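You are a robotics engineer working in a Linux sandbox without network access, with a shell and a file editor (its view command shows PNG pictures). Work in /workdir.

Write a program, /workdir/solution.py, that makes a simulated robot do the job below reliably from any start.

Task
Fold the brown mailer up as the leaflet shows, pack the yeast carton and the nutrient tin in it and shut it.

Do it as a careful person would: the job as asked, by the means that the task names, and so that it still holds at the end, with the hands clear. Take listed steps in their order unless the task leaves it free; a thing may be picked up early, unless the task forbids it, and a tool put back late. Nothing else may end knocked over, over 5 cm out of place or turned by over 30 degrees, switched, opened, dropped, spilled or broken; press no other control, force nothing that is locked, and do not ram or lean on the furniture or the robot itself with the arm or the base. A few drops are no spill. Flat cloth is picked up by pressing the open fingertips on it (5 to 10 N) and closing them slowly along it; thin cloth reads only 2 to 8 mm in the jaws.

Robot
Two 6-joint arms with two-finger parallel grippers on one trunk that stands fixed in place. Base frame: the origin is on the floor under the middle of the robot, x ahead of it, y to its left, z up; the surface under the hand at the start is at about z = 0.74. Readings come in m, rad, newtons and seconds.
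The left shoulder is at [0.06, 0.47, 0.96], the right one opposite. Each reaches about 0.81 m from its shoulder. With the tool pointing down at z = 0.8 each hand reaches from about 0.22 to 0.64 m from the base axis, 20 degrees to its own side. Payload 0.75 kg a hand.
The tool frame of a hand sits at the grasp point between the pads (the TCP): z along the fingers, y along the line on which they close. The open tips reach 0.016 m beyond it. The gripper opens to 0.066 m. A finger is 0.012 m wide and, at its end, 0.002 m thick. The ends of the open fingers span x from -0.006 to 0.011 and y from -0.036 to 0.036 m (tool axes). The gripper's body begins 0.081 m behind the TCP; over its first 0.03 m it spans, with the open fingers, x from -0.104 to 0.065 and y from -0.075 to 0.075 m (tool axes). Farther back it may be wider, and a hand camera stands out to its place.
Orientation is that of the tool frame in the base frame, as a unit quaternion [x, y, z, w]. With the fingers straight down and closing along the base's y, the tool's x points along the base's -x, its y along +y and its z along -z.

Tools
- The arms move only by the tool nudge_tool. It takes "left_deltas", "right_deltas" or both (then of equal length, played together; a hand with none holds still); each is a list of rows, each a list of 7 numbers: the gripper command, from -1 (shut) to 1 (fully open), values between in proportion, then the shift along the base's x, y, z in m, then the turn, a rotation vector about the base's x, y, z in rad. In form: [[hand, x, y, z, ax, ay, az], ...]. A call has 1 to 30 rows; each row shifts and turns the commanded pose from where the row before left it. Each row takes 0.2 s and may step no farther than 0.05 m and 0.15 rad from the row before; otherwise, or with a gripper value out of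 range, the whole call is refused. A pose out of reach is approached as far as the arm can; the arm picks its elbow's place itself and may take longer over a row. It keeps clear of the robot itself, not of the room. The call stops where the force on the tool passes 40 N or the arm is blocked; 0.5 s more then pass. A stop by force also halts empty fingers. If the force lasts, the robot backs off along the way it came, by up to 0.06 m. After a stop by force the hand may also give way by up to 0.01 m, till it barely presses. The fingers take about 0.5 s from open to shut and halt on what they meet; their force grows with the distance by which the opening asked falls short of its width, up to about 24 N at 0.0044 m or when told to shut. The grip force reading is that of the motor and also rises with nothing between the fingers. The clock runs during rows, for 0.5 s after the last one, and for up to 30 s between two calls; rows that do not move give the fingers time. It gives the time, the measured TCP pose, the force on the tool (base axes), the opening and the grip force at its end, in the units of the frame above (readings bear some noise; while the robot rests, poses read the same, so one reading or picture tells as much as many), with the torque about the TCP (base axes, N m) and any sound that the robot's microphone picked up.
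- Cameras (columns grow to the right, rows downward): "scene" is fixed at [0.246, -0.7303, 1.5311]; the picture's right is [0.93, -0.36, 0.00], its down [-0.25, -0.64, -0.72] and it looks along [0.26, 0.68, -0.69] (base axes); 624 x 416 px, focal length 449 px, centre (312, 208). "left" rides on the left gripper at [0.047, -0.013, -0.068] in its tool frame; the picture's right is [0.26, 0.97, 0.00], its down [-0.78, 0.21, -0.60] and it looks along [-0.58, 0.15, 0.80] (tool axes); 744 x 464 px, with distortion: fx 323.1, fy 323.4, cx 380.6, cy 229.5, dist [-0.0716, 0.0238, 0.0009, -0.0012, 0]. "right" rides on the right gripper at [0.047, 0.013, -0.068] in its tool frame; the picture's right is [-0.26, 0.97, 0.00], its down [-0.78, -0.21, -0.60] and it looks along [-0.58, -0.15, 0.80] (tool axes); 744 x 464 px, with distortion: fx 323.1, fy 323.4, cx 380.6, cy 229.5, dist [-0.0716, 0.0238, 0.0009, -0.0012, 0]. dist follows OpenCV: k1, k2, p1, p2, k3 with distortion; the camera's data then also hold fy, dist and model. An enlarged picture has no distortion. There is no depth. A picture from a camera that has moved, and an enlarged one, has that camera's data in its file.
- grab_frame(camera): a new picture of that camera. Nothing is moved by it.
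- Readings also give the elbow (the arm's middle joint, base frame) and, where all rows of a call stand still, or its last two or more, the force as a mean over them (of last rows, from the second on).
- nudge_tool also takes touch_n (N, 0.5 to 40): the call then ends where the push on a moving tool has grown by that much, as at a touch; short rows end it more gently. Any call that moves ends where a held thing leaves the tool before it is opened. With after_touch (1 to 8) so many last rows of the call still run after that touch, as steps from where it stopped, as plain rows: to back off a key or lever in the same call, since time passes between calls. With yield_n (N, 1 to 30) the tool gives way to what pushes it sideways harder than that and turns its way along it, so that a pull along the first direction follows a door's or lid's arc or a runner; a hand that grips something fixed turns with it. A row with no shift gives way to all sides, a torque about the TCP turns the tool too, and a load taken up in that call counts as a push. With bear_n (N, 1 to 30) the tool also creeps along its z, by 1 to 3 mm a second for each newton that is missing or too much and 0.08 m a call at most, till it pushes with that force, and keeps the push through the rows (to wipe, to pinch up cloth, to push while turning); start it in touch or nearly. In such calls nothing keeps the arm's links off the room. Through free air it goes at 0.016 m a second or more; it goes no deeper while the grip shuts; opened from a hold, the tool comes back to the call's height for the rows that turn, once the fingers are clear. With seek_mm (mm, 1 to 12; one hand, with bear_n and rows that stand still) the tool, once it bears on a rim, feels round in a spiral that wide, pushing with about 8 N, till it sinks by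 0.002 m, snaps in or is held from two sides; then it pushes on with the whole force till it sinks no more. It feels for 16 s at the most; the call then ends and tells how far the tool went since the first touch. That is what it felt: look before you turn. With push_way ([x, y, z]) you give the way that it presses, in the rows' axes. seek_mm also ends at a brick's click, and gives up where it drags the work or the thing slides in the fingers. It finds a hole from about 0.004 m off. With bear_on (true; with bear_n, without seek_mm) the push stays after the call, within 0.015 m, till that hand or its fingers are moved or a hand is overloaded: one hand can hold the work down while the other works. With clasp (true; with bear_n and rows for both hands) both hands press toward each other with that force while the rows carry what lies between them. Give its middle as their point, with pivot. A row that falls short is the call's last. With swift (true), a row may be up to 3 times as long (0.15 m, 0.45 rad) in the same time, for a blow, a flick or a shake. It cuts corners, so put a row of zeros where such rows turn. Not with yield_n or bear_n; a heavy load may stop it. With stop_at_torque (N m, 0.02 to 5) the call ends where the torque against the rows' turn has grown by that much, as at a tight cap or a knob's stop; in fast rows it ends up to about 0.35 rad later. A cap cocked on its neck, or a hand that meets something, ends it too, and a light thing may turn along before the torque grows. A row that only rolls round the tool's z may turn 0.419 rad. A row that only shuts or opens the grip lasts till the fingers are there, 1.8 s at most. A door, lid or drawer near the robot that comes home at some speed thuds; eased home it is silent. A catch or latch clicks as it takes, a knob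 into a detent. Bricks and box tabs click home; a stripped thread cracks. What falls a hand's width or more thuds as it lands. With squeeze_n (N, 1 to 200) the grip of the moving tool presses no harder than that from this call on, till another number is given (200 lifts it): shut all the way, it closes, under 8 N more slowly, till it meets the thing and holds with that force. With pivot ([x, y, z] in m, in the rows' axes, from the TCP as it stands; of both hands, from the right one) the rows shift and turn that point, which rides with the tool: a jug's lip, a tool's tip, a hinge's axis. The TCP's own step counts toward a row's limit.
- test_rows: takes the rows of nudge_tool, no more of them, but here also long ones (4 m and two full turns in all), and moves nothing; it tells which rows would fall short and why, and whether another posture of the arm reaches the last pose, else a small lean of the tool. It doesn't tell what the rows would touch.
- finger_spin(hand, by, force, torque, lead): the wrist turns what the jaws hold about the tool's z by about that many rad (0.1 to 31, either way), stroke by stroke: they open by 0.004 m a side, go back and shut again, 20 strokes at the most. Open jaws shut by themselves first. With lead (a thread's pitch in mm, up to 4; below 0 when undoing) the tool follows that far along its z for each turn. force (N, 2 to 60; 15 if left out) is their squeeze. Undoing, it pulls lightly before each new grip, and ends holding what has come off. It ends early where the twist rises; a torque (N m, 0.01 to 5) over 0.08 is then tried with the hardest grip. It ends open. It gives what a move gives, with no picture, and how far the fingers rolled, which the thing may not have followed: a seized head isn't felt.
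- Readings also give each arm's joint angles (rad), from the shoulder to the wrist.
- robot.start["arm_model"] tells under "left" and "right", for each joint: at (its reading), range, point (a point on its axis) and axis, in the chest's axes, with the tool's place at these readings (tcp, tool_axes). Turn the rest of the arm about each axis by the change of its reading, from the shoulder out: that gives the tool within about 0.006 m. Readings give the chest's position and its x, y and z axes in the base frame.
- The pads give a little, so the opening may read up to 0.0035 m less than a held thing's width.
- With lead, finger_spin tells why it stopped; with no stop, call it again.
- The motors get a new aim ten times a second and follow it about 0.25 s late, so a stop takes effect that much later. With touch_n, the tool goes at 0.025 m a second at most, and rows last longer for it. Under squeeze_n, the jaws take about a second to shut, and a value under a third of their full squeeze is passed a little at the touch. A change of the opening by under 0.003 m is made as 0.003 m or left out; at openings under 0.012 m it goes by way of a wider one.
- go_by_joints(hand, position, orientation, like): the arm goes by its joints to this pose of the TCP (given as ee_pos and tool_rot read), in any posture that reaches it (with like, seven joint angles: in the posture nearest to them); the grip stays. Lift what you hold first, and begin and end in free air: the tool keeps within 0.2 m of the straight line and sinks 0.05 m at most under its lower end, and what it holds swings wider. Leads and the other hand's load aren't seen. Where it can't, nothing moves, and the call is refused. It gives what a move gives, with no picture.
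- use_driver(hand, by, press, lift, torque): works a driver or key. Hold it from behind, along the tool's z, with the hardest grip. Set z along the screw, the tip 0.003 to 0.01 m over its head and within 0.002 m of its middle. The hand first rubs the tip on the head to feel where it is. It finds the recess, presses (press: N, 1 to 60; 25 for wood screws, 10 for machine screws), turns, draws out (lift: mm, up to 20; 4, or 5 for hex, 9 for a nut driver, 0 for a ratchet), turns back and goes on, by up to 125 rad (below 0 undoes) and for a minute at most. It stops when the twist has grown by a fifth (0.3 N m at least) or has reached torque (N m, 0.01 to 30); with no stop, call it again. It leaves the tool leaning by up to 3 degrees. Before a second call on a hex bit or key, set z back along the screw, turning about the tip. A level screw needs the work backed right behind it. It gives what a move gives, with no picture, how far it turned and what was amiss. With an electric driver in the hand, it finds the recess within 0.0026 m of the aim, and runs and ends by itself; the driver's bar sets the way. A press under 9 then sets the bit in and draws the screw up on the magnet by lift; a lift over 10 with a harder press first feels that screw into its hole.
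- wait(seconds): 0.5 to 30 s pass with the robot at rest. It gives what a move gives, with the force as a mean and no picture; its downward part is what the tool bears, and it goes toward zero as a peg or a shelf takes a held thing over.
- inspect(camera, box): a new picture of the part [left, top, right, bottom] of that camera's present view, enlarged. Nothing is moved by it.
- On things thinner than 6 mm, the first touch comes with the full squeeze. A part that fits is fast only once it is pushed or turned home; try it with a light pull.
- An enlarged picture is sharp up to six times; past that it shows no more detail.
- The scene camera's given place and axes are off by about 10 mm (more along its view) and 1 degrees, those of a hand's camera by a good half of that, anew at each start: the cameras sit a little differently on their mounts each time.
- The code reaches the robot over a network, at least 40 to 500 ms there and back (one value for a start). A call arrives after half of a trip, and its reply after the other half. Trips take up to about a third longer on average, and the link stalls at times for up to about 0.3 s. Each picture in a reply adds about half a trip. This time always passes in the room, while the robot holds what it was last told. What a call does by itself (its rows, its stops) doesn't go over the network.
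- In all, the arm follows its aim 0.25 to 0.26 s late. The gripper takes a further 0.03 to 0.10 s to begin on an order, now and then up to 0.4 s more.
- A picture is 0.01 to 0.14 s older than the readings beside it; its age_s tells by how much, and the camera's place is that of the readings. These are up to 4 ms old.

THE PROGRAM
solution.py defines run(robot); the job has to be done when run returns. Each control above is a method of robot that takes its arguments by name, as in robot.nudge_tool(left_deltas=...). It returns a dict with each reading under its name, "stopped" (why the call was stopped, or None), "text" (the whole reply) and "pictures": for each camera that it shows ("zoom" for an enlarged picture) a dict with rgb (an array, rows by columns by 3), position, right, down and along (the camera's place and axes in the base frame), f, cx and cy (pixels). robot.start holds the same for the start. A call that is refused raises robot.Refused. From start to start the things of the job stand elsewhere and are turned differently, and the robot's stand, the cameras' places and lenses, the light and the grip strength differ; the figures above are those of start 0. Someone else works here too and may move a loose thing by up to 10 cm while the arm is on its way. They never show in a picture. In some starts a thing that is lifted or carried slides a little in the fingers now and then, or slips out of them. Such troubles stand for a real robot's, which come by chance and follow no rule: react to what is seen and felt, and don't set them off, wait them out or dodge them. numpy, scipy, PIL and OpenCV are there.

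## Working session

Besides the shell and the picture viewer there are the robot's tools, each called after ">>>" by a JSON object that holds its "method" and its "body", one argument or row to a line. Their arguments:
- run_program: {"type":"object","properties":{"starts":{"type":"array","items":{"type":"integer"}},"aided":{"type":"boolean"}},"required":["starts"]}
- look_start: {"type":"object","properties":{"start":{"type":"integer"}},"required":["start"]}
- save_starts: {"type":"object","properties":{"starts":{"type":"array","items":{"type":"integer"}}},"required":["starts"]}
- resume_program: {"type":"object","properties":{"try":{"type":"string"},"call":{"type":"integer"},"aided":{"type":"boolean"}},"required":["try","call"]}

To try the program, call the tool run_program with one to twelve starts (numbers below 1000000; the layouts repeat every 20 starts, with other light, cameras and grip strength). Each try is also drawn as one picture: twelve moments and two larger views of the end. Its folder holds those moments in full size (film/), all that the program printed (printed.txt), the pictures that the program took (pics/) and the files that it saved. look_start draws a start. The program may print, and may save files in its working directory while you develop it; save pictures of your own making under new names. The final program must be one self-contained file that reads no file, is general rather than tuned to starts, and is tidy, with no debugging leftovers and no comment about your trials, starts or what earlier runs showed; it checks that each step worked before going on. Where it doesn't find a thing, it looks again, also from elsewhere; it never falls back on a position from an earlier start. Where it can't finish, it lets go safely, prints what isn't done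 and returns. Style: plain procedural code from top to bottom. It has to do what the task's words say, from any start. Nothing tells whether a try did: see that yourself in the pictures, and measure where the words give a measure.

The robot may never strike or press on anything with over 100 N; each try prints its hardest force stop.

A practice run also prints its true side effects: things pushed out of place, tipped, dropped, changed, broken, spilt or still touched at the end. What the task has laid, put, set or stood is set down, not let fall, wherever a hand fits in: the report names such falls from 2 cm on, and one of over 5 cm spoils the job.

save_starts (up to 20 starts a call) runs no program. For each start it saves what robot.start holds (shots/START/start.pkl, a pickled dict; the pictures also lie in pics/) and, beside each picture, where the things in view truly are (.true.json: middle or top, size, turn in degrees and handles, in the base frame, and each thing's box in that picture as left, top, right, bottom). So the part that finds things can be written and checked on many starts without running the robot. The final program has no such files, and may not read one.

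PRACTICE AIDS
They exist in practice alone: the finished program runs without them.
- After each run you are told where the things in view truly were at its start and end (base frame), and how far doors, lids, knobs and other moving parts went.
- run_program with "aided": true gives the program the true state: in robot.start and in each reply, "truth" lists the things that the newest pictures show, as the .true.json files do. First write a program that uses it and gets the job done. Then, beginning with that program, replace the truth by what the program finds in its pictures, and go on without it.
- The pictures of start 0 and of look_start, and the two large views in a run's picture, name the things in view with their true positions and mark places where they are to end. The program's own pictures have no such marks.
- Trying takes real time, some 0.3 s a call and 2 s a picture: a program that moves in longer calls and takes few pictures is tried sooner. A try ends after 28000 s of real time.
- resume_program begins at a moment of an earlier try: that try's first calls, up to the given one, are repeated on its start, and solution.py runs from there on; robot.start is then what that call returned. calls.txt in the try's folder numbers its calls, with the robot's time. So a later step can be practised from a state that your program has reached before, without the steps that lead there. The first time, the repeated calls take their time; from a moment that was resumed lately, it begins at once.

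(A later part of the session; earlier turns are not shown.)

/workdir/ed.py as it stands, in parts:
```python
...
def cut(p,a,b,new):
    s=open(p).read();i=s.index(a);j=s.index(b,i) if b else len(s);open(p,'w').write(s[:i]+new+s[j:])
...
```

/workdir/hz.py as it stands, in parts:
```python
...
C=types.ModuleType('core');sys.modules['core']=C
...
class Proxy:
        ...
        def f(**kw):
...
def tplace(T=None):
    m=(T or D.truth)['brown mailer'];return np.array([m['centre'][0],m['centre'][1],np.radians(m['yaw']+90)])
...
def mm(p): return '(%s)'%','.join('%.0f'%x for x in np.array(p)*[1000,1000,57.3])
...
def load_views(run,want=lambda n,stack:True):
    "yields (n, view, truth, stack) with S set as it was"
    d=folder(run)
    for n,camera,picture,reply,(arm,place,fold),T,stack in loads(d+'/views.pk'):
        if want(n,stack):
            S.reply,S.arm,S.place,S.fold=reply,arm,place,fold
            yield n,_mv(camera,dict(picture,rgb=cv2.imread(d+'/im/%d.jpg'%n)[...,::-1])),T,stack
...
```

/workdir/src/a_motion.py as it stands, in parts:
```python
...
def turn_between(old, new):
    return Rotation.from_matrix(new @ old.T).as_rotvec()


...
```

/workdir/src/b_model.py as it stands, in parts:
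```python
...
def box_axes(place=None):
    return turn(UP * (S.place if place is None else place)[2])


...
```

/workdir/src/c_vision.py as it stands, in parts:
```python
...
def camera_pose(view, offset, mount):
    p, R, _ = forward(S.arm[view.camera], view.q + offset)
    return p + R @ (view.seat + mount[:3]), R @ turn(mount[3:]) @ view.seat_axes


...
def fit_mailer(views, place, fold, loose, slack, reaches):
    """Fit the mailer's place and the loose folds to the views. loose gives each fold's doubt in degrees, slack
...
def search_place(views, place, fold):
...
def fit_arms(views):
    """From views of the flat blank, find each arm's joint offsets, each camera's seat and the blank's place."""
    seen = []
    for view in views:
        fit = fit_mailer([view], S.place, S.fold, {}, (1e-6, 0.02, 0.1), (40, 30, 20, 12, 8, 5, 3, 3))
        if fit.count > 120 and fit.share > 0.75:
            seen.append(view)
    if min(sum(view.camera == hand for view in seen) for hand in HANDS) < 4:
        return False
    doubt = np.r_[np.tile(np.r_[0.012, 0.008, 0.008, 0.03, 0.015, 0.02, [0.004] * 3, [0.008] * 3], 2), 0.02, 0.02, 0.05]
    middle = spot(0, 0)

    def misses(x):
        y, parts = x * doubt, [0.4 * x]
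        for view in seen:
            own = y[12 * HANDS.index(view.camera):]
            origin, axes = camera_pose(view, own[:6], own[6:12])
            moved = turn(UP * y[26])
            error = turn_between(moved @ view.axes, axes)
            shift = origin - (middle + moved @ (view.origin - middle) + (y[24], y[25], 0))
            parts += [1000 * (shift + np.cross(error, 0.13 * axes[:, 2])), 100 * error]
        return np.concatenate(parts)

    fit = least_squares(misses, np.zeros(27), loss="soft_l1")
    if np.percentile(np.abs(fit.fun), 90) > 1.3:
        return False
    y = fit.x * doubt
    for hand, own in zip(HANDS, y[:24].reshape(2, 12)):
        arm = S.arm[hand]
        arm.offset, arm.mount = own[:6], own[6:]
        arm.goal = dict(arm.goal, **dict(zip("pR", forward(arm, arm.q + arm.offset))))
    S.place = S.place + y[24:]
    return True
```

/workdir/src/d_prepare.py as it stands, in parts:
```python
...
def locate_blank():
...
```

View /workdir/v/s1.png

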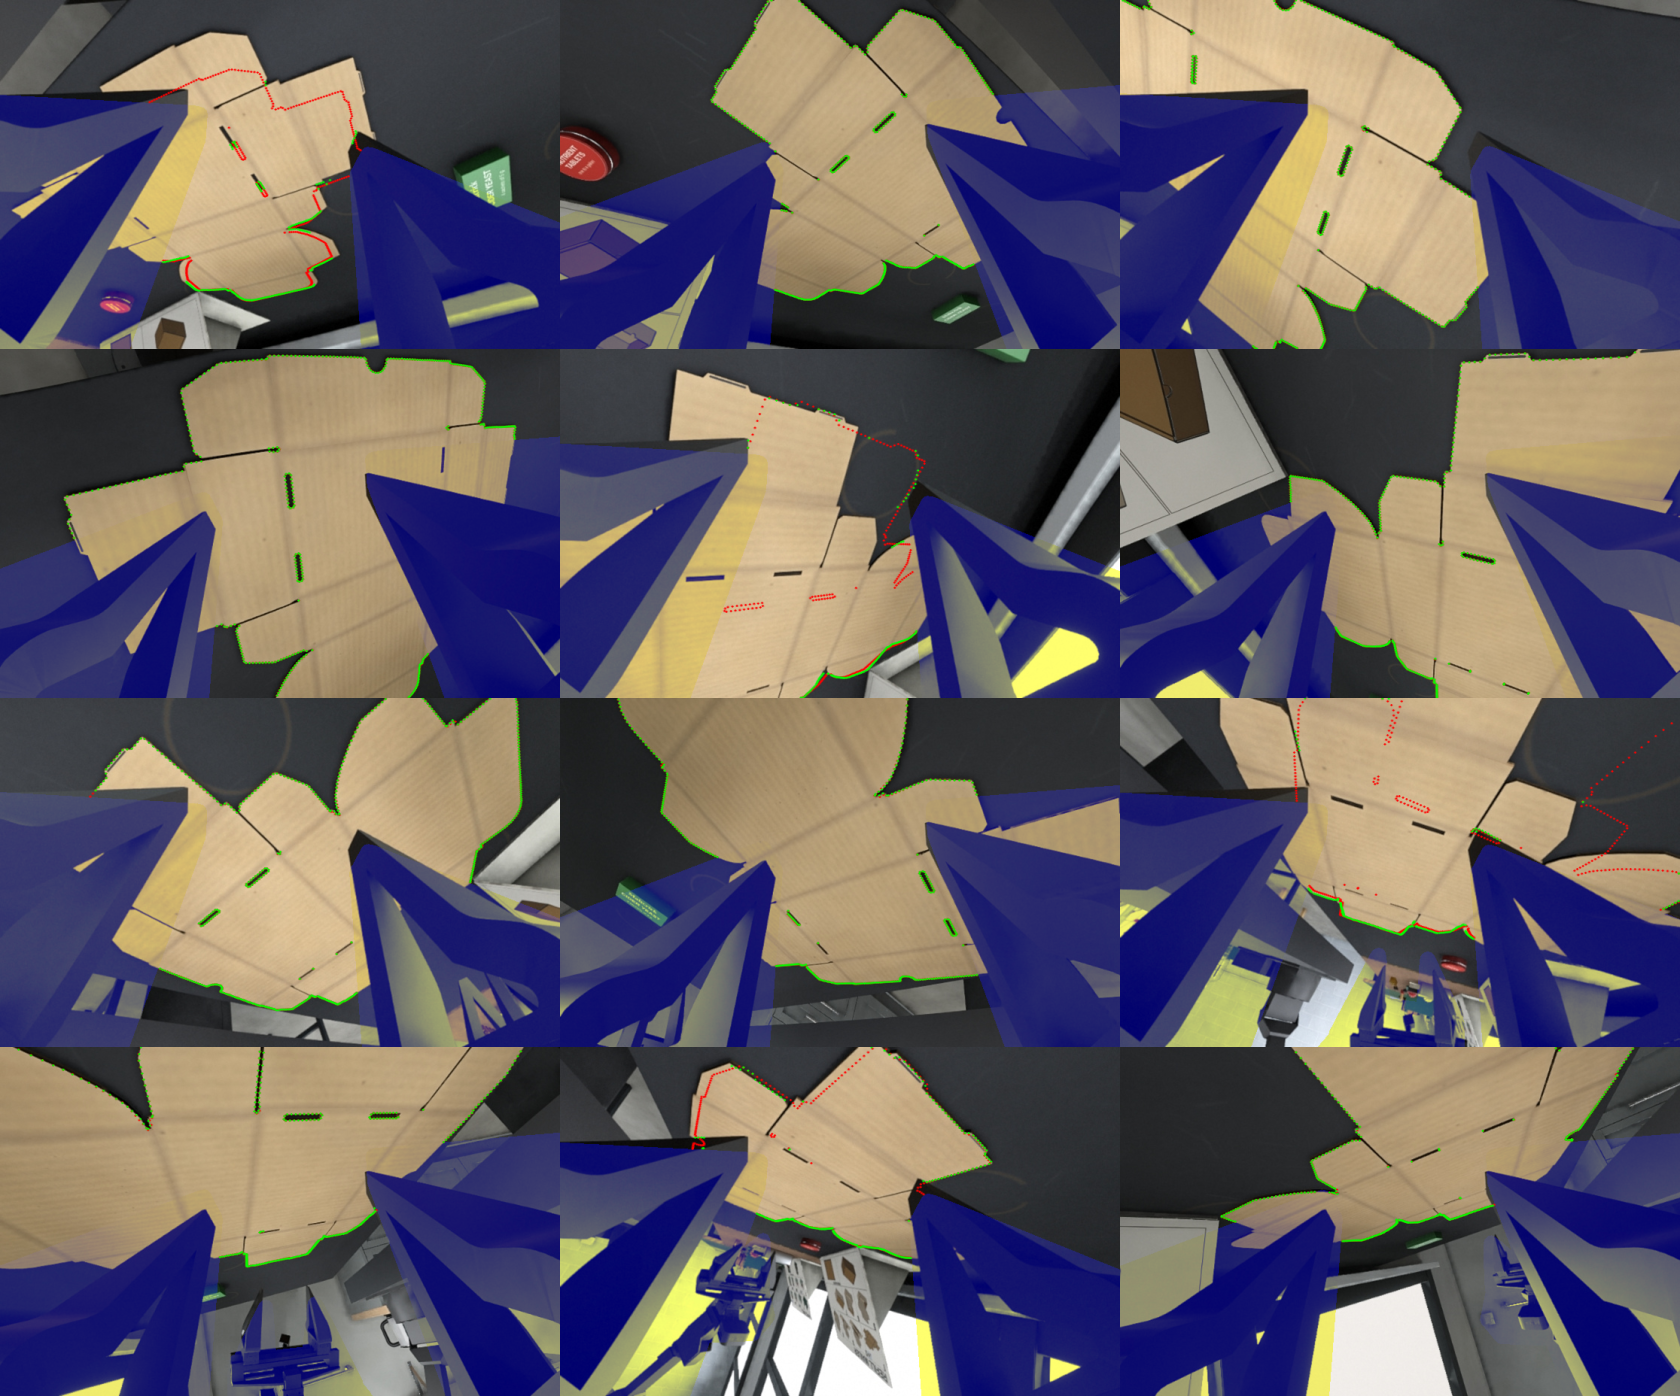

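```bash
cd /workdir && cat src/a_motion.py src/b_model.py; cat ed.py; nproc
```

```text
"""Fold the mailer as its leaflet shows, pack the carton and the tin, and shut the lid.

A model of the mailer's panels is fitted to the hand cameras' pictures. On the flat blank this calibrates
the arms; after each step it tells where the mailer is and how far each crease rests folded, and a step
that fell short is done again. Card springs back, so each crease is folded well past where it is to rest.

Lengths are in metres, folds and leans in degrees. The mailer's frame has its origin on the table
under the middle of the base, u toward the lid, v to the left and z up.
"""
import re
from contextlib import suppress
from copy import copy
from types import SimpleNamespace

import cv2
import numpy as np
from scipy.optimize import least_squares
from scipy.spatial.transform import Rotation

HANDS = ("left", "right")
SIDE = {"left": 1, "right": -1}
OTHER = {"left": "right", "right": "left"}
TABLE = 0.74
UP = np.array([0.0, 0.0, 1.0])

# What the program knows: the robot, its last reply, the arms, the mailer's place and folds, the goods' places,
# the sounds heard, each camera's tint of grey and the hand that is at work.
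S = SimpleNamespace(robot=None, reply=None, arm={}, place=None, fold={}, goods={}, heard="", neutral={}, busy=None)


class Unfinished(Exception):
    """A step could not be brought about."""


def turn(vector):
    return Rotation.from_rotvec(vector).as_matrix()


def turn_between(old, new):
    return Rotation.from_matrix(new @ old.T).as_rotvec()


def sin(degrees):
    return np.sin(np.radians(degrees))


def cos(degrees):
    return np.cos(np.radians(degrees))


# ---------------------------------------------------------------- arms

JOINTS = [0, 1, 3, 4, 5, 6]
TIP = np.array([0.0, 0.0, 0.016])  # from the TCP to the middle between the fingertips
OPEN = 0.066
STIFFNESS = np.array([115, 160, 280, 70, 70, 20])  # N m per rad of lag behind the aim
STICTION = np.array([3, 16, 6, 3, 5, 3]) * 1e-3  # lag that a turning joint keeps
DEAD_BAND = np.array([1.2, 1.2, 1.5, 3, 2.5, 6]) * 1e-3
SAG = np.array([0, -18, -5, 0, 0, 0]) * 1e-3  # lag under the arm's own weight
SAG_DOUBT = np.array([4, 16, 12, 8, 8, 6]) * 1e-3
NO_LOAD = np.zeros(6)


def set_up_arm(hand):
    model = S.reply["arm_model"][hand]
    chest = np.array(S.reply["chest position"]).round(2)
    axes = np.array(model["axis"])[JOINTS]
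    S.arm[hand] = SimpleNamespace(
        zero=np.array(model["at"])[JOINTS], limits=np.array(model["range"])[JOINTS],
        points=np.array(model["point"])[JOINTS] + chest, axes=axes / np.linalg.norm(axes, axis=1)[:, None],
        tcp=model["tcp"] + chest, tool=Rotation.from_matrix(np.transpose(model["tool_axes"])).as_matrix(),
        offset=np.zeros(6), mount=np.zeros(6), sag=SAG, gap=OPEN)
    restart_aim(hand)


def forward(arm, q):
    """Fingertip middle, tool axes and Jacobian at the joint angles q."""
    R, t, points, axes = np.eye(3), np.zeros(3), [], []
    for point, axis, step in zip(arm.points, arm.axes, turn(arm.axes * (q - arm.zero)[:, None])):
        points.append(R @ point + t)
        axes.append(R @ axis)
        t, R = t + R @ (point - step @ point), R @ step
    p = R @ (arm.tcp + arm.tool @ TIP) + t
    return p, R @ arm.tool, np.vstack([np.cross(axes, p - np.array(points)).T, np.transpose(axes)])


def inverse(arm, p, R, q):
    for _ in range(40):
        at, axes, J = forward(arm, q)
        miss = np.r_[p - at, turn_between(axes, R)]
        if np.abs(miss).max() < 1e-5:
            return q
        step = np.linalg.solve(J.T @ J + 1e-6 * np.eye(6), J.T @ miss)
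        q = q + step * min(1, 0.3 / np.abs(step).max())
    raise Unfinished("a pose lies out of the arm's reach")


def read_pose(hand):
    R = Rotation.from_quat(S.reply[hand + "_tool_rot"]).as_matrix()
    return S.reply[hand + "_ee_pos"] + R @ TIP, R


def motors(hand):
    return inverse(S.arm[hand], *read_pose(hand), np.array(S.reply[hand + "_joint angles"])[JOINTS])


def true_pose(hand):
    return forward(S.arm[hand], motors(hand) + S.arm[hand].offset)[:2]


def restart_aim(hand, row=NO_LOAD):
    """Take the arm as it stands for what it was told, less what it ran on along the row in which it was stopped."""
    arm, q = S.arm[hand], motors(hand)
    p, R, J = forward(arm, q + arm.offset)
    lag = np.clip(-1.25 * np.linalg.lstsq(J, row, rcond=0.02)[0], arm.sag - STICTION, arm.sag + STICTION)
    arm.told, arm.q, arm.stuck, arm.way = forward(arm, q + lag)[:2], q, q, np.zeros(6)
    arm.goal, arm.adrift = dict(p=p, R=R, gap=arm.gap, load=NO_LOAD), True


def posture(arm, p, R):
    """The joint angles for a pose, with the wrist bent the usual way."""
    q = inverse(arm, p, R, np.array([np.arctan2(*(p - arm.points[0])[1::-1]) * arm.axes[0, 2], 0.3, 1.4, 0, 1, 0]))
    if q[4] < 0:
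        q[3:] = q[3] + np.pi, -q[4], q[5] + np.pi
    return (q + np.pi) % (2 * np.pi) - np.pi


def take_post(hand, pose):
    """Go by the joints to a pose in free air. From then on the arm's commanded pose is known exactly."""
    p, R = pose["p"], pose["R"]
    S.reply = S.robot.go_by_joints(
        hand=hand, position=(p - R @ TIP).tolist(), orientation=Rotation.from_matrix(R).as_quat().tolist(),
        like=np.insert(posture(S.arm[hand], p, R), 2, 0).tolist())
    restart_aim(hand)
    S.arm[hand].told, S.arm[hand].adrift = (p, R), False


def attitude(heading, lean=(0, 0)):
    """Tool pointing down, its camera looking toward heading, then leant so that the fingers point
    by lean = (along x, along y) degrees away from the vertical."""
    return turn(np.radians([lean[1], -lean[0], 0])) @ turn(UP * np.radians(heading)) @ np.diag([-1.0, 1.0, -1.0])


def heading_and_lean(hand, R):
    """The reverse of attitude, with the heading inside the range of this hand's wrist."""
    level = np.hypot(*R[:2, 2]) + 1e-12
    lean = np.degrees(np.arctan2(level, -R[2, 2])) * R[:2, 2] / level
    x, y, _ = R[:, 0] @ attitude(0, lean)
    least = -180 - 51 * SIDE[hand]
    return np.r_[(np.degrees(np.arctan2(-y, x)) - least) % 360 + least, lean]


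def route(hand, *stops, step=0.04):
    """Waypoints through the stops. A stop names what changes of p, R, gap and load, and may set its own step."""
    points, last = [], S.arm[hand].goal
    for stop in stops:
        goal = {**last, **stop}
        pace = goal.pop("step", step)
        old, new = heading_and_lean(hand, last["R"]), heading_and_lean(hand, goal["R"])
        count = int(max(np.linalg.norm(goal["p"] - last["p"]) / pace, np.linalg.norm(new - old) / min(7.5, 460 * pace),
                        np.linalg.norm(goal["load"] - last["load"]) / 3) + 0.999) or 1
        for share in np.arange(1, count + 1) / count:
            point = {key: last[key] + (goal[key] - last[key]) * share for key in ("p", "gap", "load")}
            heading, *lean = old + (new - old) * share
            points.append(dict(point, R=attitude(heading, lean)))
        last = goal
    return points


def joint_path(arm, points):
    path = [arm.q]
    for point in points:
        path.append(inverse(arm, point["p"], point["R"], path[-1] + arm.offset) - arm.offset)
    return path[1:]


def rows_for(arm, points, path):
    """Rows that aim past each waypoint by what the soft joints lag under friction, weight and load."""
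    rows, arm.turned = [], np.zeros(6, bool)
    for point, q in zip(points, path):
        ahead = q - arm.stuck
        turning = (np.abs(ahead) > DEAD_BAND) | (ahead * arm.way > 1e-4)
        arm.way, arm.stuck = np.where(turning, np.sign(ahead), arm.way), np.where(turning, q, arm.stuck)
        arm.turned |= turning
        torque = forward(arm, q)[2].T @ point["load"]
        p, R, _ = forward(arm, arm.stuck + arm.sag + STICTION * arm.way + torque / STIFFNESS)
        shift, swing = p - R @ TIP - arm.told[0] + arm.told[1] @ TIP, turn_between(arm.told[1], R)
        count = int(max(np.linalg.norm(shift) / 0.049, np.linalg.norm(swing) / 0.149)) + 1
        grip = np.clip(2 * point["gap"] / OPEN - 1, -1, 1)
        rows += [np.r_[grip, shift / count, swing / count].tolist()] * count
        arm.told, arm.q, arm.goal, arm.gap = (p, R), q, point, point["gap"]
    return rows


def follow(routes, rest=0, carrying=False, **options):
    """Play the hands' routes together and rest for so many rows. A stop resets the aims of both arms;
    if it was only for card that slid in the jaws, both go on."""
    S.busy = next(iter(routes))
    paths = {hand: joint_path(S.arm[hand], points) for hand, points in routes.items()}
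    rows = {hand: rows_for(S.arm[hand], points, paths[hand]) for hand, points in routes.items()}
    count = max(map(len, rows.values())) + rest
    for own in rows.values():
        own += [[own[-1][0]] + [0.0] * 6] * (count - len(own))
    for first in range(0, count, 30):
        deltas = {hand + "_deltas": own[first:first + 30] for hand, own in rows.items()}
        S.reply = S.robot.nudge_tool(**deltas, **options)
        S.heard += S.reply["text"]
        if S.reply["stopped"] or "out of reach" in S.reply["text"]:
            slid = re.search(r"row (\d+).*left the tool", S.reply["stopped"] or "")
            done = first + int(slid[1]) - 1 if slid else count - 1
            remains = {hand: points[min(done, len(points) - 1):] for hand, points in routes.items()}
            if S.reply["stopped"]:
                remains.setdefault(OTHER[S.busy], [S.arm[OTHER[S.busy]].goal])
            for hand in remains:
                restart_aim(hand, rows[hand][done][1:] if hand in rows else NO_LOAD)
            if carrying or not slid:
                raise Unfinished("a hand was stopped on its way")
            return follow(remains, rest)


def move(hand, *stops, step=0.04, rest=0, **options):
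    return follow({hand: route(hand, *stops, step=step)}, rest, **options)


def settle(*hands, within=0.001):
    """In free air, learn the arms' sag from where they rest, and correct until they are at their goals."""
    for _ in range(4):
        off = []
        for hand in hands:
            arm, q = S.arm[hand], motors(hand)
            arm.sag = np.clip(arm.sag + 0.7 * arm.turned * (arm.stuck - q), SAG - SAG_DOUBT, SAG + SAG_DOUBT)
            arm.stuck, arm.turned = q, np.zeros(6, bool)
            if np.linalg.norm(true_pose(hand)[0] - arm.goal["p"]) > within:
                off.append(hand)
        if not off:
            return
        follow({hand: [S.arm[hand].goal] for hand in off}, rest=1)


def arrive(hand, *stops, within=0.001):
    move(hand, *stops, rest=2)
    settle(hand, within=within)


def backed(pose, by, **more):
    """The pose drawn back along its fingers."""
    return dict(pose, p=pose["p"] - by * pose["R"][:, 2], **more)


def lifted(pose, by, **more):
    return dict(pose, p=pose["p"] + by * UP, **more)


def pushing(force, arm=(0, 0, 0)):
    """The load of a force put out at the end of arm, counted from between the fingertips."""
    return np.r_[force, np.cross(arm, force)]


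def pressing(force):
    return pushing(-force * UP)


def bear_down(hand, force):
    """Press with this force, or with less where the joints' friction brings the reading near the force stop."""
    move(hand, dict(load=pressing(5)))
    room = 31 - np.linalg.norm(S.reply[hand + "_force"])
    move(hand, dict(load=pressing(np.clip(5 + room, 7, force))))


# ---------------------------------------------------------------- the mailer's shape

BOARD = 0.0029


def arc(u, v, radius, start, end, count):
    return [(u + radius * cos(a), v + radius * sin(a)) for a in np.linspace(start, end, count)]


def die_cut():
    """Each panel's parent, a point of its crease, the way it extends and its outline (given in mm)."""
    def mirrored(half, by):
        return half + [(u * by[0], v * by[1]) for u, v in half[::-1]]

    panels = {"base": (None, (0, 0), (1, 0), mirrored([(-61.5, 93.3), (61.5, 93.3)], (1, -1)))}
    for name, parent, u, half in (
            ("front", "base", -61.5, [(-61.5, 90), (-121.7, 90)] + arc(-121.7, 0, 10.6, 90, 15, 4)),
            ("back", "base", 61.5, [(61.5, 90), (121.7, 90), (121.7, 83.6), (122.8, 83.6)]),
            ("lid", "back", 122.8, [(122.8, 82), (242.4, 82)]),
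            ("tuck", "lid", 242.4, [(242.4, 76.9)] + arc(274.5, 56, 20.9, 90, 0, 5))):
        panels[name] = (parent, (u, 0), (np.sign(u), 0), mirrored(half, (1, -1)))
    ear = [(64.4, 90), (64.4, 142.4), (68, 146.4), (103.9, 146.4), (117.6, 121.6), (119.5, 90)]
    wing = [(124.2, 82), (130, 98.9), (143.7, 113.3), (158.2, 123.8), (174.9, 133.1), (216.3, 133.1), (234.2, 82)]
    inner = [(58.4, 161.1), (55.5, 218.7), (43.8, 218.7), (42.2, 221.8), (22.2, 221.8), (20.6, 218.7)]
    for hand, s in SIDE.items():
        for name, parent, outline in (
                ("front ear", "front", [(-u, v) for u, v in ear]),
                ("back ear", "back", ear),
                ("wing", "lid", wing),
                ("outer", "base", mirrored([(61.5, 93.3), (62.6, 99), (62.6, 154.1)], (-1, 1))),
                ("top", hand + " outer", mirrored([(58.4, 154.1), (58.4, 161.1)], (-1, 1))),
                ("inner", hand + " top", mirrored(inner, (-1, 1)))):
            panels[hand + " " + name] = (parent, (0, s * outline[0][1]), (0, s), [(u, s * v) for u, v in outline])
    return {name: SimpleNamespace(parent=parent, crease=np.r_[at, 0] / 1000, way=np.r_[way, 0.0],
                                  outline=np.array(outline) / 1000)
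            for name, (parent, at, way, outline) in panels.items()}


PANELS = die_cut()
NAMES = list(PANELS)
SLOTS = [np.array([(19.3, 83.8), (45.1, 83.8), (45.1, 88.6), (19.3, 88.6)]) * (a, b) / 1000
         for a in (1, -1) for b in (1, -1)]
SHAPES = list(enumerate(panel.outline for panel in PANELS.values()))


def chart_cell(points):
    return np.clip(np.round((points[..., :2] + (0.13, 0.23)) * 4000), 0, (1759, 1839)).astype(np.int32)


def draw_chart():
    """The flat blank as a raster of panel numbers."""
    chart = np.full((1840, 1760), -1, np.int16)
    for number, outline in SHAPES + [(-1, slot) for slot in SLOTS]:
        cv2.fillPoly(chart, [chart_cell(outline)], number)
    return chart


CHART = draw_chart()


def panel_at(points):
    cell = chart_cell(points)
    return CHART[cell[..., 1], cell[..., 0]]


def sample_edges():
    """Points along the cut edges and the backs of the creases, with their panel, direction and outward normal."""
    rows = []
    for number, outline in SHAPES + [(0, slot) for slot in SLOTS]:
        parent = PANELS[NAMES[number]].parent
        for a, b in zip(outline, np.roll(outline, -1, 0)):
            length = np.linalg.norm(b - a)
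            count, along = round(length / 0.003), (b - a) / length
            for point in a + np.outer((np.arange(count) + 0.5) / max(count, 1), b - a):
                for out in (along[::-1] * (1, -1), along[::-1] * (-1, 1)):
                    beyond = panel_at(point + 0.0007 * out)
                    if beyond < 0:
                        rows.append(np.r_[point, 0, along, 0, out, 0, number, 1])
                    elif NAMES[beyond] == parent:
                        rows.append(np.r_[point, -0.001, along, 0, out, -1, number, 0])
    rows = np.array(rows)
    return SimpleNamespace(at=rows[:, :3], along=rows[:, 3:6], out=rows[:, 6:9],
                           panel=rows[:, 9].astype(int), cut=rows[:, 10] > 0)


EDGES = sample_edges()


def box_axes(place=None):
    return turn(UP * (S.place if place is None else place)[2])


def spot(u, v, z=0.0):
    """A point of the mailer's frame in the robot's."""
    return np.r_[S.place[:2], TABLE] + box_axes() @ (u, v, z)


def panel_poses(place, fold):
    """For each panel, the rotation and shift that take it from the flat blank to where it is."""
    poses = {"base": (box_axes(place), np.r_[place[:2], TABLE + BOARD / 2])}
    for name in NAMES[1:]:
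        panel = PANELS[name]
        R, t = poses[panel.parent]
        bend = turn(np.radians(fold[name]) * np.array([panel.way[1], -panel.way[0], 0]))
        poses[name] = (R @ bend, t + R @ (panel.crease - bend @ panel.crease))
    return np.array([R for R, _ in poses.values()]), np.array([t for _, t in poses.values()])


def placed(poses, panel, points):
    return np.einsum("nij,nj->ni", poses[0][panel], points) + poses[1][panel]


def cast(origin, rays, poses):
    """The first panel that each ray meets, or -1."""
    first, nearest = np.full(len(rays), -1), np.full(len(rays), 9.0)
    for (number, outline), R, t in zip(SHAPES, *poses):
        o, (u, v, w) = (origin - t) @ R, R.T @ rays.T
        far = (np.sign(o[2]) * BOARD / 2 - o[2]) / (w + 1e-12)
        u, v, low, high = o[0] + u * far, o[1] + v * far, outline.min(0), outline.max(0)
        hit = np.flatnonzero((u > low[0]) & (u < high[0]) & (v > low[1]) & (v < high[1]) & (far > 0) & (far < nearest))
        hit = hit[panel_at(np.c_[u[hit], v[hit]]) == number]
        first[hit], nearest[hit] = number, far[hit]
    return first
def sub(p,a,b,n=1):
    s=open(p).read();assert a in s,(p,a);open(p,'w').write(s.replace(a,b) if n==0 else s.replace(a,b,n))
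def cut(p,a,b,new):
    s=open(p).read();i=s.index(a);j=s.index(b,i) if b else len(s);open(p,'w').write(s[:i]+new+s[j:])
import glob
A,B,V,P,F,L,G,J=sorted(glob.glob('/workdir/src/*.py'))
2
```

```bash
cd /workdir && grep -h "CAL" runs/0{5,6}*/dbg.txt | awk '{$1="";print}' | sort | uniq | tail -70
```

```text
 CAL True [ 13 2 0 -46 -15 7] [ -7 -4 -3 48 -19 -61] (3,3,0)
 CAL True [ 14 1 0 -45 -15 7] [ -8 -4 -3 49 -19 -62] (3,3,0)
 CAL True [ 14 3 -2 -46 -14 6] [ -8 -4 -4 49 -19 -61] (4,3,0)
 CAL True [ 15 -1 4 -10 -18 -9] [-20 -4 6 34 35 6] (-3,-1,-1)
 CAL True [ 15 -1 4 -10 -18 -9] [-21 -3 5 33 36 6] (-3,-1,-1)
 CAL True [ 15 -2 4 -11 -18 -9] [-21 -4 5 33 35 10] (-3,-1,-1)
 CAL True [ 15 0 2 -9 -16 -10] [-22 -4 5 33 35 10] (-3,-3,-1)
 CAL True [ 16 -1 4 -8 -18 -7] [-20 -4 6 33 36 6] (-3,-2,-1)
 CAL True [ 16 -1 4 -9 -17 -8] [-21 -4 6 33 36 6] (-3,-3,-1)
 CAL True [ 2 -3 3 31 -21 -12] [-21 -1 4 25 36 -59] (-1,-3,-1)
 CAL True [ 2 -3 4 31 -22 -12] [-21 -2 5 26 35 -60] (-1,-3,-1)
 CAL True [ 2 -3 5 30 -22 -11] [-20 -2 5 26 36 -59] (-2,-4,-1)
 CAL True [ 2 -4 5 30 -23 -21] [-21 -2 5 26 35 -46] (-1,-3,-1)
 CAL True [ 2 3 -1 -31 11 -36] [ 6 3 -9 18 -18 42] (0,3,0)
 CAL True [ 2 3 0 -66 48 25] [ 9 3 -4 31 -31 37] (-3,7,1)
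 CAL True [ 2 4 -2 -31 11 -36] [ 6 4 -11 18 -17 41] (1,2,0)
 CAL True [ 2 4 -2 -65 48 23] [ 7 4 -5 30 -30 37] (-1,8,1)
 CAL True [ 2 4 -3 -31 11 -36] [ 6 4 -10 18 -17 41] (1,2,0)
 CAL True [ 2 4 -3 -32 11 -35] [ 6 4 -11 18 -17 41] (1,2,0)
 CAL True [ 22 -1 6 -70 -52 47] [-15 -1 -2 50 -42 -76] (9,2,-1)
 CAL True [ 22 0 5 -71 -51 43] [-16 -1 -3 52 -41 -83] (8,3,-0)
 CAL True [ 22 1 5 -70 -51 42] [-16 -2 -1 52 -42 -83] (8,2,-1)
 CAL True [ 22 1 5 -71 -51 42] [-15 -1 -2 52 -41 -82] (8,2,0)
 CAL True [ 22 1 6 -70 -51 42] [-15 -2 -2 52 -42 -83] (9,2,-1)
 CAL True [ 23 0 4 -71 -52 48] [-16 -1 -2 51 -42 -76] (9,2,-0)
 CAL True [ 3 -1 2 -19 -6 6] [ 4 2 -2 13 -30 31] (3,3,0)
 CAL True [ 3 -1 3 -9 8 -45] [-3 3 2 2 8 13] (-2,2,0)
 CAL True [ 3 -1 3 -9 8 -45] [-4 3 2 2 8 13] (-2,2,0)
 CAL True [ 3 -2 2 29 -21 -20] [-21 -1 3 26 37 -45] (-4,-2,-1)
 CAL True [ 3 -4 4 30 -22 -11] [-21 -2 5 26 36 -60] (-2,-4,-0)
 CAL True [ 3 0 3 -9 9 -49] [-3 3 2 2 8 3] (-2,2,1)
 CAL True [ 3 1 -1 -19 -5 6] [ 2 3 -3 13 -29 30] (4,3,0)
 CAL True [ 3 3 -2 -31 11 -36] [ 6 2 -8 18 -18 42] (1,3,0)
 CAL True [ 3 3 -2 -31 11 -36] [ 6 2 -9 18 -17 43] (0,3,1)
 CAL True [ 3 3 0 -64 48 13] [ 9 4 -5 31 -31 43] (-1,8,1)
 CAL True [ 32 6 -12 -63 -10 33] [ -1 6 -10 -5 19 9] (-0,1,-1)
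 CAL True [ 33 5 -10 -63 -11 35] [-1 5 -9 -5 19 20] (1,0,-1)
 CAL True [ 33 5 -11 -63 -12 33] [ 0 6 -9 -6 19 10] (-0,-0,-0)
 CAL True [ 34 6 -11 -63 -11 35] [ 0 6 -9 -4 19 21] (-0,-0,-1)
 CAL True [ 34 6 -11 -63 -11 37] [-1 6 -9 -5 19 19] (0,-0,-1)
 CAL True [ 34 7 -13 -63 -10 36] [-1 5 -9 -4 20 19] (-1,0,-1)
 CAL True [ 34 7 -13 -63 -10 36] [-1 6 -9 -5 19 19] (-1,0,-1)
 CAL True [ 34 7 -13 -63 -10 37] [-1 6 -9 -5 19 18] (-1,0,-1)
 CAL True [ 4 -2 4 -10 8 -43] [-3 3 3 2 8 12] (-3,1,0)
 CAL True [ 4 -3 5 -9 8 -49] [-3 2 3 1 8 4] (-2,0,0)
 CAL True [ 4 1 3 -64 47 15] [ 10 4 -4 31 -30 43] (-4,8,1)
 CAL True [ 5 -1 3 -10 8 -42] [-4 2 4 2 8 12] (-3,1,-0)
 CAL True [ 5 -2 0 43 -36 -4] [ 20 8 -8 -99 32 -40] (0,-7,-0)
 CAL True [ 5 3 -5 -22 -33 14] [-13 1 0 33 -41 5] (9,2,-0)
 CAL True [ 6 -1 -1 42 -36 -6] [ 20 5 -3 -101 30 -35] (1,-8,-1)
 CAL True [ 6 2 -4 -23 -33 15] [-13 1 1 33 -41 5] (8,1,-0)
 CAL True [ 8 2 -2 14 -46 46] [ 10 2 2 -64 0 5] (4,-4,-0)
 CAL True [ 8 2 -2 14 -46 46] [ 9 2 2 -64 0 5] (4,-4,-0)
 CAL True [ 9 -1 1 12 -47 47] [ 12 3 0 -64 0 7] (4,-5,-1)
 CAL True [ 9 -1 1 13 -46 47] [ 11 1 2 -64 0 6] (4,-5,-1)
 CAL True [ 9 -2 3 13 -47 47] [ 12 3 0 -64 0 7] (4,-4,-1)
 CAL True [ 9 2 -2 14 -46 46] [ 9 1 2 -64 0 5] (4,-4,-0)
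 CAL True [ 9 4 -3 15 -45 46] [ 11 3 2 -64 1 12] (4,-4,-0)
 CAL True [-16 -1 5 3 40 2] [ 39 1 -1 -58 -35 25] (-2,3,1)
 CAL True [-16 -1 5 3 40 2] [ 39 1 -2 -58 -35 25] (-2,3,1)
 CAL True [-16 -2 6 3 40 2] [ 39 0 0 -57 -36 25] (-3,3,1)
 CAL True [-16 -2 6 3 40 2] [ 39 0 0 -58 -36 26] (-3,3,1)
 CAL True [-16 -3 8 4 40 1] [ 41 1 -1 -58 -35 29] (-4,4,1)
 CAL True [-16 0 5 4 40 -1] [ 40 0 -1 -57 -35 29] (-3,3,0)
 CAL True [-47 -4 2 125 29 -15] [ 5 0 4 -13 11 -10] (-4,-2,-0)
 CAL True [-47 -4 2 125 29 -15] [ 6 0 3 -13 11 -10] (-4,-1,1)
 CAL True [-47 -4 3 125 29 -15] [ 6 0 4 -12 11 -10] (-4,-2,1)
 CAL True [-48 -2 0 124 29 -17] [ 4 0 3 -13 11 -10] (-3,-1,-0)
 CAL True [-48 -3 2 124 28 -16] [ 5 1 2 -14 11 -9] (-3,-1,-0)
 CAL True [-49 -2 0 124 29 -17] [ 4 1 2 -13 11 -10] (-3,-1,-0)
```

```bash
cd /workdir && cp -r src src_bak7 && cat > /tmp/e.py <<'E'
from ed import *
cut(V,'    seen = []\n    for view in views:\n        fit = fit_mailer([view], S.place','    fit = least_squares(misses, np.zeros(27)','''    seen = []
    for view in views:
        place = search_place([view], S.place, S.fold)
        fit = fit_mailer([view], place, S.fold, {}, (1e-6, 0.02, 0.1), (40, 30, 30, 20, 20, 12, 8, 5, 3, 3))
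        if fit.count > 120 and fit.share > 0.75:
            seen.append((view, place))
    if min(sum(view.camera == hand for view, _ in seen) for hand in HANDS) < 4:
        return False
    doubt = np.r_[np.tile(np.r_[0.012, 0.008, 0.008, 0.03, 0.015, 0.02, [0.004] * 3, [0.008] * 3], 2), 0.02, 0.02, 0.05]

    def misses(x):
        y, parts = x * doubt, [0.4 * x]
        common = S.place + y[24:]
        for view, place in seen:
            own = y[12 * HANDS.index(view.camera):]
            origin, axes = camera_pose(view, own[:6], own[6:12])
            moved = box_axes(common - place)
            error = turn_between(moved @ view.axes, axes)
            shift = origin - np.r_[common[:2], 0] - moved @ (view.origin - np.r_[place[:2], 0])
            parts += [1000 * (shift + np.cross(error, 0.13 * axes[:, 2])), 100 * error]
        return np.concatenate(parts)

''')
E
python3 - < /tmp/e.py
cat > t27.py <<'E'
"calibration replay: t27.py RUN.START ..."
from hz import *
import hz
for run in sys.argv[1:]:
    vs=[];loc=[]
    for n,v,T,st in load_views(run,lambda n,s:n<=24):
        (loc if 'locate_blank' in st else vs).append(v);TT=T
    fits=[]
    f0=C.fit_mailer
    def g(*a):
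        r=f0(*a);fits.append(r);return r
    C.fit_mailer=g
    l0=C.least_squares;res=[]
    def l(*a,**k):
        r=l0(*a,**k);res.append(np.percentile(np.abs(r.fun),90));return r
    C.least_squares=l
    e0=mm(S.place-tplace(TT));t=time.time()
    ok=C.fit_arms(vs[-12:])
    C.fit_mailer=f0;C.least_squares=l0
    print(run,ok,e0,' '.join('%.2f'%f.share for f in fits if f.share<0.93),'minN',min(f.count for f in fits),'res',np.round(res,2).tolist(),*[(S.arm[h].offset*1000).round().astype(int) for h in HANDS],mm(S.place-tplace(TT)),'%.1fs'%(time.time()-t))
    S.neutral.clear()
E
python3 t27.py $(ls -d runs/064* | sed 's/runs\/0//;s/_start/./')
```

```text
64.102 True (2,10,0) 0.92 0.88 minN 148 res [0.52] [ 32   6 -12 -63 -10  33] [ -1   6 -10  -5  19   9] (-0,1,-1) 7.4s
64.105 True (35,-5,-7)  minN 256 res [0.82] [ 22   0   7 -70 -53  47] [-15  -1  -2  51 -41 -75] (8,2,-1) 7.3s
64.106 True (-6,9,-0) 0.92 minN 111 res [0.41] [  3  -2   2  29 -21 -20] [-22  -1   3  26  37 -45] (-4,-2,-1) 7.3s
64.108 True (-3,-8,-1) 0.42 0.41 minN 64 res [0.41] [  0   2  -3  11  31 -21] [ 26   4   1 -60  10 -17] (-6,-1,0) 7.4s
64.110 True (3,-0,-0) 0.79 0.53 0.18 0.88 minN 41 res [0.48] [ 14  -1   4 -11 -18 -10] [-20  -3   5  33  35  11] (-3,-1,-1) 6.4s
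64.111 True (-2,7,-0)  minN 214 res [0.34] [ -9   1  -2  45 -15 -12] [-21  -2   4  35  10 -17] (1,-2,-0) 6.8s
64.113 True (-3,4,-1) 0.83 minN 78 res [0.43] [  9   1   1  13 -46  48] [ 13   4  -1 -64   1  14] (3,-2,-0) 7.1s
64.117 True (1,-7,-0) 0.92 minN 182 res [0.42] [-16   0   5   4  40   0] [ 40   0  -1 -58 -35  29] (-3,3,0) 7.2s
64.118 True (7,2,3) 0.93 minN 157 res [0.49] [  2   3   0 -64  48  13] [  9   4  -5  31 -31  43] (-1,8,1) 7.0s
64.119 True (-6,6,2)  minN 171 res [0.42] [  3  -1   3  -9   9 -50] [-3  3  2  2  8  3] (-2,2,1) 6.8s
64.120 True (27,-3,-4) 0.92 minN 257 res [0.46] [ 14   2  -1 -47 -15  -7] [ -8  -3  -4  49 -19 -64] (3,3,0) 7.5s
64.33 True (-3,6,-1)  minN 86 res [0.35] [  8   0   1  13 -47  47] [ 11   3   0 -65   0   7] (4,-3,-0) 7.1s
```

```bash
cd /workdir && cat > /tmp/e.py <<'E'
from ed import *
cut(V,'        place = search_place([view], S.place, S.fold)\n','    if min(sum(view.camera','''        for place in (S.place, search_place([view], S.place, S.fold)):
            fitted = copy(view)
            fit = fit_mailer([fitted], place, S.fold, {}, (1e-6, 0.02, 0.1), (40, 30, 30, 20, 20, 12, 8, 5, 3, 3))
            if fit.count > 120 and fit.share > 0.8:
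                seen.append((fitted, place))
                break
''')
E
python3 - < /tmp/e.py
python3 t27.py $(ls -d runs/06[24]* | sed 's/runs\/0//;s/_start/./') > /tmp/o1 &
python3 t27.py $(ls -d runs/06[01]* | sed 's/runs\/0//;s/_start/./') > /tmp/o2; wait; cat /tmp/o1 /tmp/o2 | sed 's/\[[^]]*\] \[[^]]*\] (/(/'
```

```text
62.25 True (21,-3,-4) 0.25 0.45 0.22 0.33 0.35 minN 62 res [0.67] (8,3,-1) 6.9s
62.26 True (-8,5,-1)  minN 117 res [0.34] (-3,-2,-1) 6.4s
62.30 True (5,4,-0) 0.76 0.76 0.91 0.85 minN 181 res [0.45] (-3,-1,-1) 7.0s
62.33 True (-3,6,-1) 0.40 minN 83 res [0.36] (4,-3,-0) 5.2s
62.37 True (1,-5,0)  minN 189 res [0.36] (-2,3,1) 5.4s
62.38 True (7,-0,2)  minN 168 res [0.57] (-1,8,1) 6.2s
62.39 True (4,-1,2) 0.91 minN 165 res [0.53] (-2,2,0) 5.1s
62.40 True (-0,2,0)  minN 252 res [0.41] (3,3,0) 5.9s
64.102 True (2,10,0) 0.92 0.89 minN 148 res [0.54] (-0,1,-1) 5.3s
64.105 True (35,-5,-7) 0.24 0.20 0.24 0.27 0.27 0.51 0.34 minN 41 res [0.82] (8,2,-1) 6.4s
64.106 True (-6,9,-0) 0.92 minN 111 res [0.41] (-4,-2,-1) 5.6s
64.108 True (-3,-8,-1)  minN 136 res [0.4] (-5,-1,1) 5.7s
64.110 True (3,-0,-0) 0.79 0.79 0.88 minN 175 res [0.42] (-3,-1,-1) 5.5s
64.111 True (-2,7,-0)  minN 214 res [0.34] (1,-2,-0) 5.9s
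64.113 True (-3,4,-1) 0.83 0.42 minN 78 res [0.43] (3,-3,-0) 7.6s
64.117 True (1,-7,-0) 0.92 minN 182 res [0.42] (-3,3,0) 7.3s
64.118 True (7,2,3) 0.93 minN 157 res [0.49] (-1,8,1) 7.2s
64.119 True (-6,6,2)  minN 171 res [0.42] (-2,2,1) 7.3s
64.120 True (27,-3,-4) 0.28 0.25 0.26 0.92 minN 65 res [0.46] (3,3,0) 9.3s
64.33 True (-3,6,-1) 0.40 minN 86 res [0.35] (4,-3,-0) 7.1sTraceback (most recent call last):
  File "/workdir/t27.py", line 17, in <module>
    e0=mm(S.place-tplace(TT));t=time.time()
                         ^^
NameError: name 'TT' is not defined. Did you mean: 'TN'?
```

```bash
cd /workdir && for d in runs/0{4,5,6}*; do if [ -f $d/dbg.txt ] && grep -q "^#24 CAL" $d/dbg.txt; then echo -n "$(echo $d | sed 's/runs\/0//;s/_start/./') "; fi; done; echo
cat > t28.py <<'E'
"calibration with synthetic joint offsets: t28.py seed scale RUN.START ..."
from hz import *
import hz, copy as cp
rng=np.random.default_rng(int(sys.argv[1]));scale=float(sys.argv[2])
for run in sys.argv[3:]:
    vs=[];loc=[]
    for n,v,T,st in load_views(run,lambda n,s:n<=24):
        (loc if 'locate_blank' in st else vs).append(v);TT=T
    vs=vs[-12:]
    assert C.fit_arms(vs)
    true={h:S.arm[h].offset.copy() for h in HANDS};tp=S.place.copy()
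    for k in range(3):
        new={h:scale*rng.normal(size=6)*[.02,.004,.005,.055,.03,.035] for h in HANDS}
        for h in HANDS: S.arm[h].offset=np.zeros(6);S.arm[h].mount=np.zeros(6)
        def alt(v):
            v=cp.copy(v)
            if v.camera in HANDS:
                v.q=v.q+true[v.camera]-new[v.camera];v.origin,v.axes=camera_pose(v,np.zeros(6),np.zeros(6))
            return v
        L=[alt(v) for v in loc[:3]]
        it=iter([L[:2]])
        C.look_from_both=lambda p:[cp.copy(v) for v in L[:2]];C.look=lambda c:L[2]
        fits=[];f0=C.fit_mailer
        def g(*a):
            r=f0(*a);fits.append(r);return r
        C.fit_mailer=g
        try: C.locate_blank();ok1=True
        except Unfinished: ok1=False
        C.fit_mailer=f0
        e0=mm(fits[-1].place-tp)
        ok=ok1 and C.fit_arms([alt(v) for v in vs])
        print(run,'' if ok else 'FAIL',ok1,fits[0].count,'%.2f'%fits[0].share,e0,ok,*[(new[h]*1000).round().astype(int) for h in HANDS if not ok],mm(S.place-tp) if ok else '',flush=True)
    S.neutral.clear()
E
python3 t28.py 1 1.0 64.102 64.105 64.106 64.108 64.110 64.111 > /tmp/o1 &
python3 t28.py 2 1.0 64.113 64.117 64.118 64.119 64.120 62.30 > /tmp/o2; wait; cat /tmp/o1 /tmp/o2
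```

```text
55.21 55.22 55.23 55.24 55.26 55.27 55.31 55.36 56.22 56.23 56.24 56.26 56.31 56.36 57.22 57.23 57.24 57.26 57.28 57.29 57.36 61.30 61.32 61.33 61.34 61.37 61.38 61.39 61.40 62.26 62.30 62.33 62.37 62.38 62.39 62.40 64.102 64.106 64.108 64.110 64.111 64.113 64.117 64.118 64.119 64.120 64.33 
64.102  True 824 0.90 (4,4,1) True (0,-0,0)
64.102  True 825 0.91 (3,11,1) True (0,-0,0)
64.102 FAIL False 429 0.52 (-36,-17,-4) False [-54  -8  -1 -23   6   8] [ 42  -4  -2 112  19  23] 
64.105  True 880 0.97 (-1,3,0) True (-0,-0,0)
64.105  True 880 0.97 (3,-4,0) True (0,0,0)
64.105  True 880 0.97 (-0,0,1) True (-1,-0,0)
64.106  True 780 0.99 (-4,3,0) True (-0,-0,0)
64.106  True 780 0.99 (-0,5,-1) True (0,-0,-0)
64.106 FAIL False 454 0.57 (-15,14,-0) False [ -3   0  -7  18 -20  30] [ -3   3   6  21 -26 -53] 
64.108  True 751 0.95 (7,-5,-0) True (-0,0,-0)
64.108  True 518 0.64 (-14,-6,2) True (-0,0,0)
64.108  True 750 0.95 (8,-10,1) True (-0,-0,-0)
64.110  True 617 0.77 (5,-4,0) True (0,-0,0)
64.110 FAIL False 327 0.40 (8,-3,2) False [-24   1 -11   0  27  -8] [-13   1   4  37  59   7] 
64.110  True 528 0.65 (-3,-2,-1) True (-0,-0,-0)
64.111 FAIL False 82 0.08 (62,118,-112) False [ 10   1  -5 158  26 -40] [-16   0  -8   9 -14  43] 
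64.111  True 928 1.00 (5,-4,2) True (1,0,0)
64.111  True 928 1.00 (-2,9,-1) True (-0,-0,-0)
64.113 FAIL False 225 0.28 (11,11,-4) False [   4   -2   -2 -134   54   40] [ -7   3   1 -30  29 -11] 
64.113  True 718 0.89 (3,0,1) True (-0,-0,0)
64.113 FAIL False 359 0.47 (16,-7,0) False [-20   3  10 -90 -52 -53] [17  1  5 40  6 10] 
64.117  True 752 0.91 (2,-3,0) True (-0,1,0)
64.117 FAIL False 448 0.51 (6,8,-2) False [-37   5   5 -78   5  43] [  2   4  12  15  -8 -27] 
64.117  True 752 0.91 (0,4,0) True (-0,1,0)
64.118  True 761 0.91 (-3,2,1) True (-0,0,-0)
64.118  True 761 0.91 (5,-1,1) True (0,0,0)
64.118 FAIL False 402 0.53 (-21,-2,-1) False [ -9  -3  -3 -45 -47  -9] [  8   4   3 135  10 -16] 
64.119  True 715 0.91 (10,1,4) True (0,-0,-0)
64.119  True 716 0.91 (-7,4,1) True (-0,-0,-0)
64.119  True 717 0.91 (2,-1,1) True (0,-0,-0)
64.120  True 906 0.97 (-7,8,-2) True (-1,-0,0)
64.120  True 906 0.97 (-5,10,2) True (0,-0,0)
64.120  True 906 0.97 (2,2,1) True (-0,-0,0)
62.30  True 626 0.77 (-3,5,-2) True (0,0,-0)
62.30  True 605 0.75 (9,5,-2) True (0,-0,-0)
62.30 FAIL False 296 0.36 (19,4,-2) False [  26    1   -9 -109   -9   45] [ 3  0 -1 41 11 10] 
```

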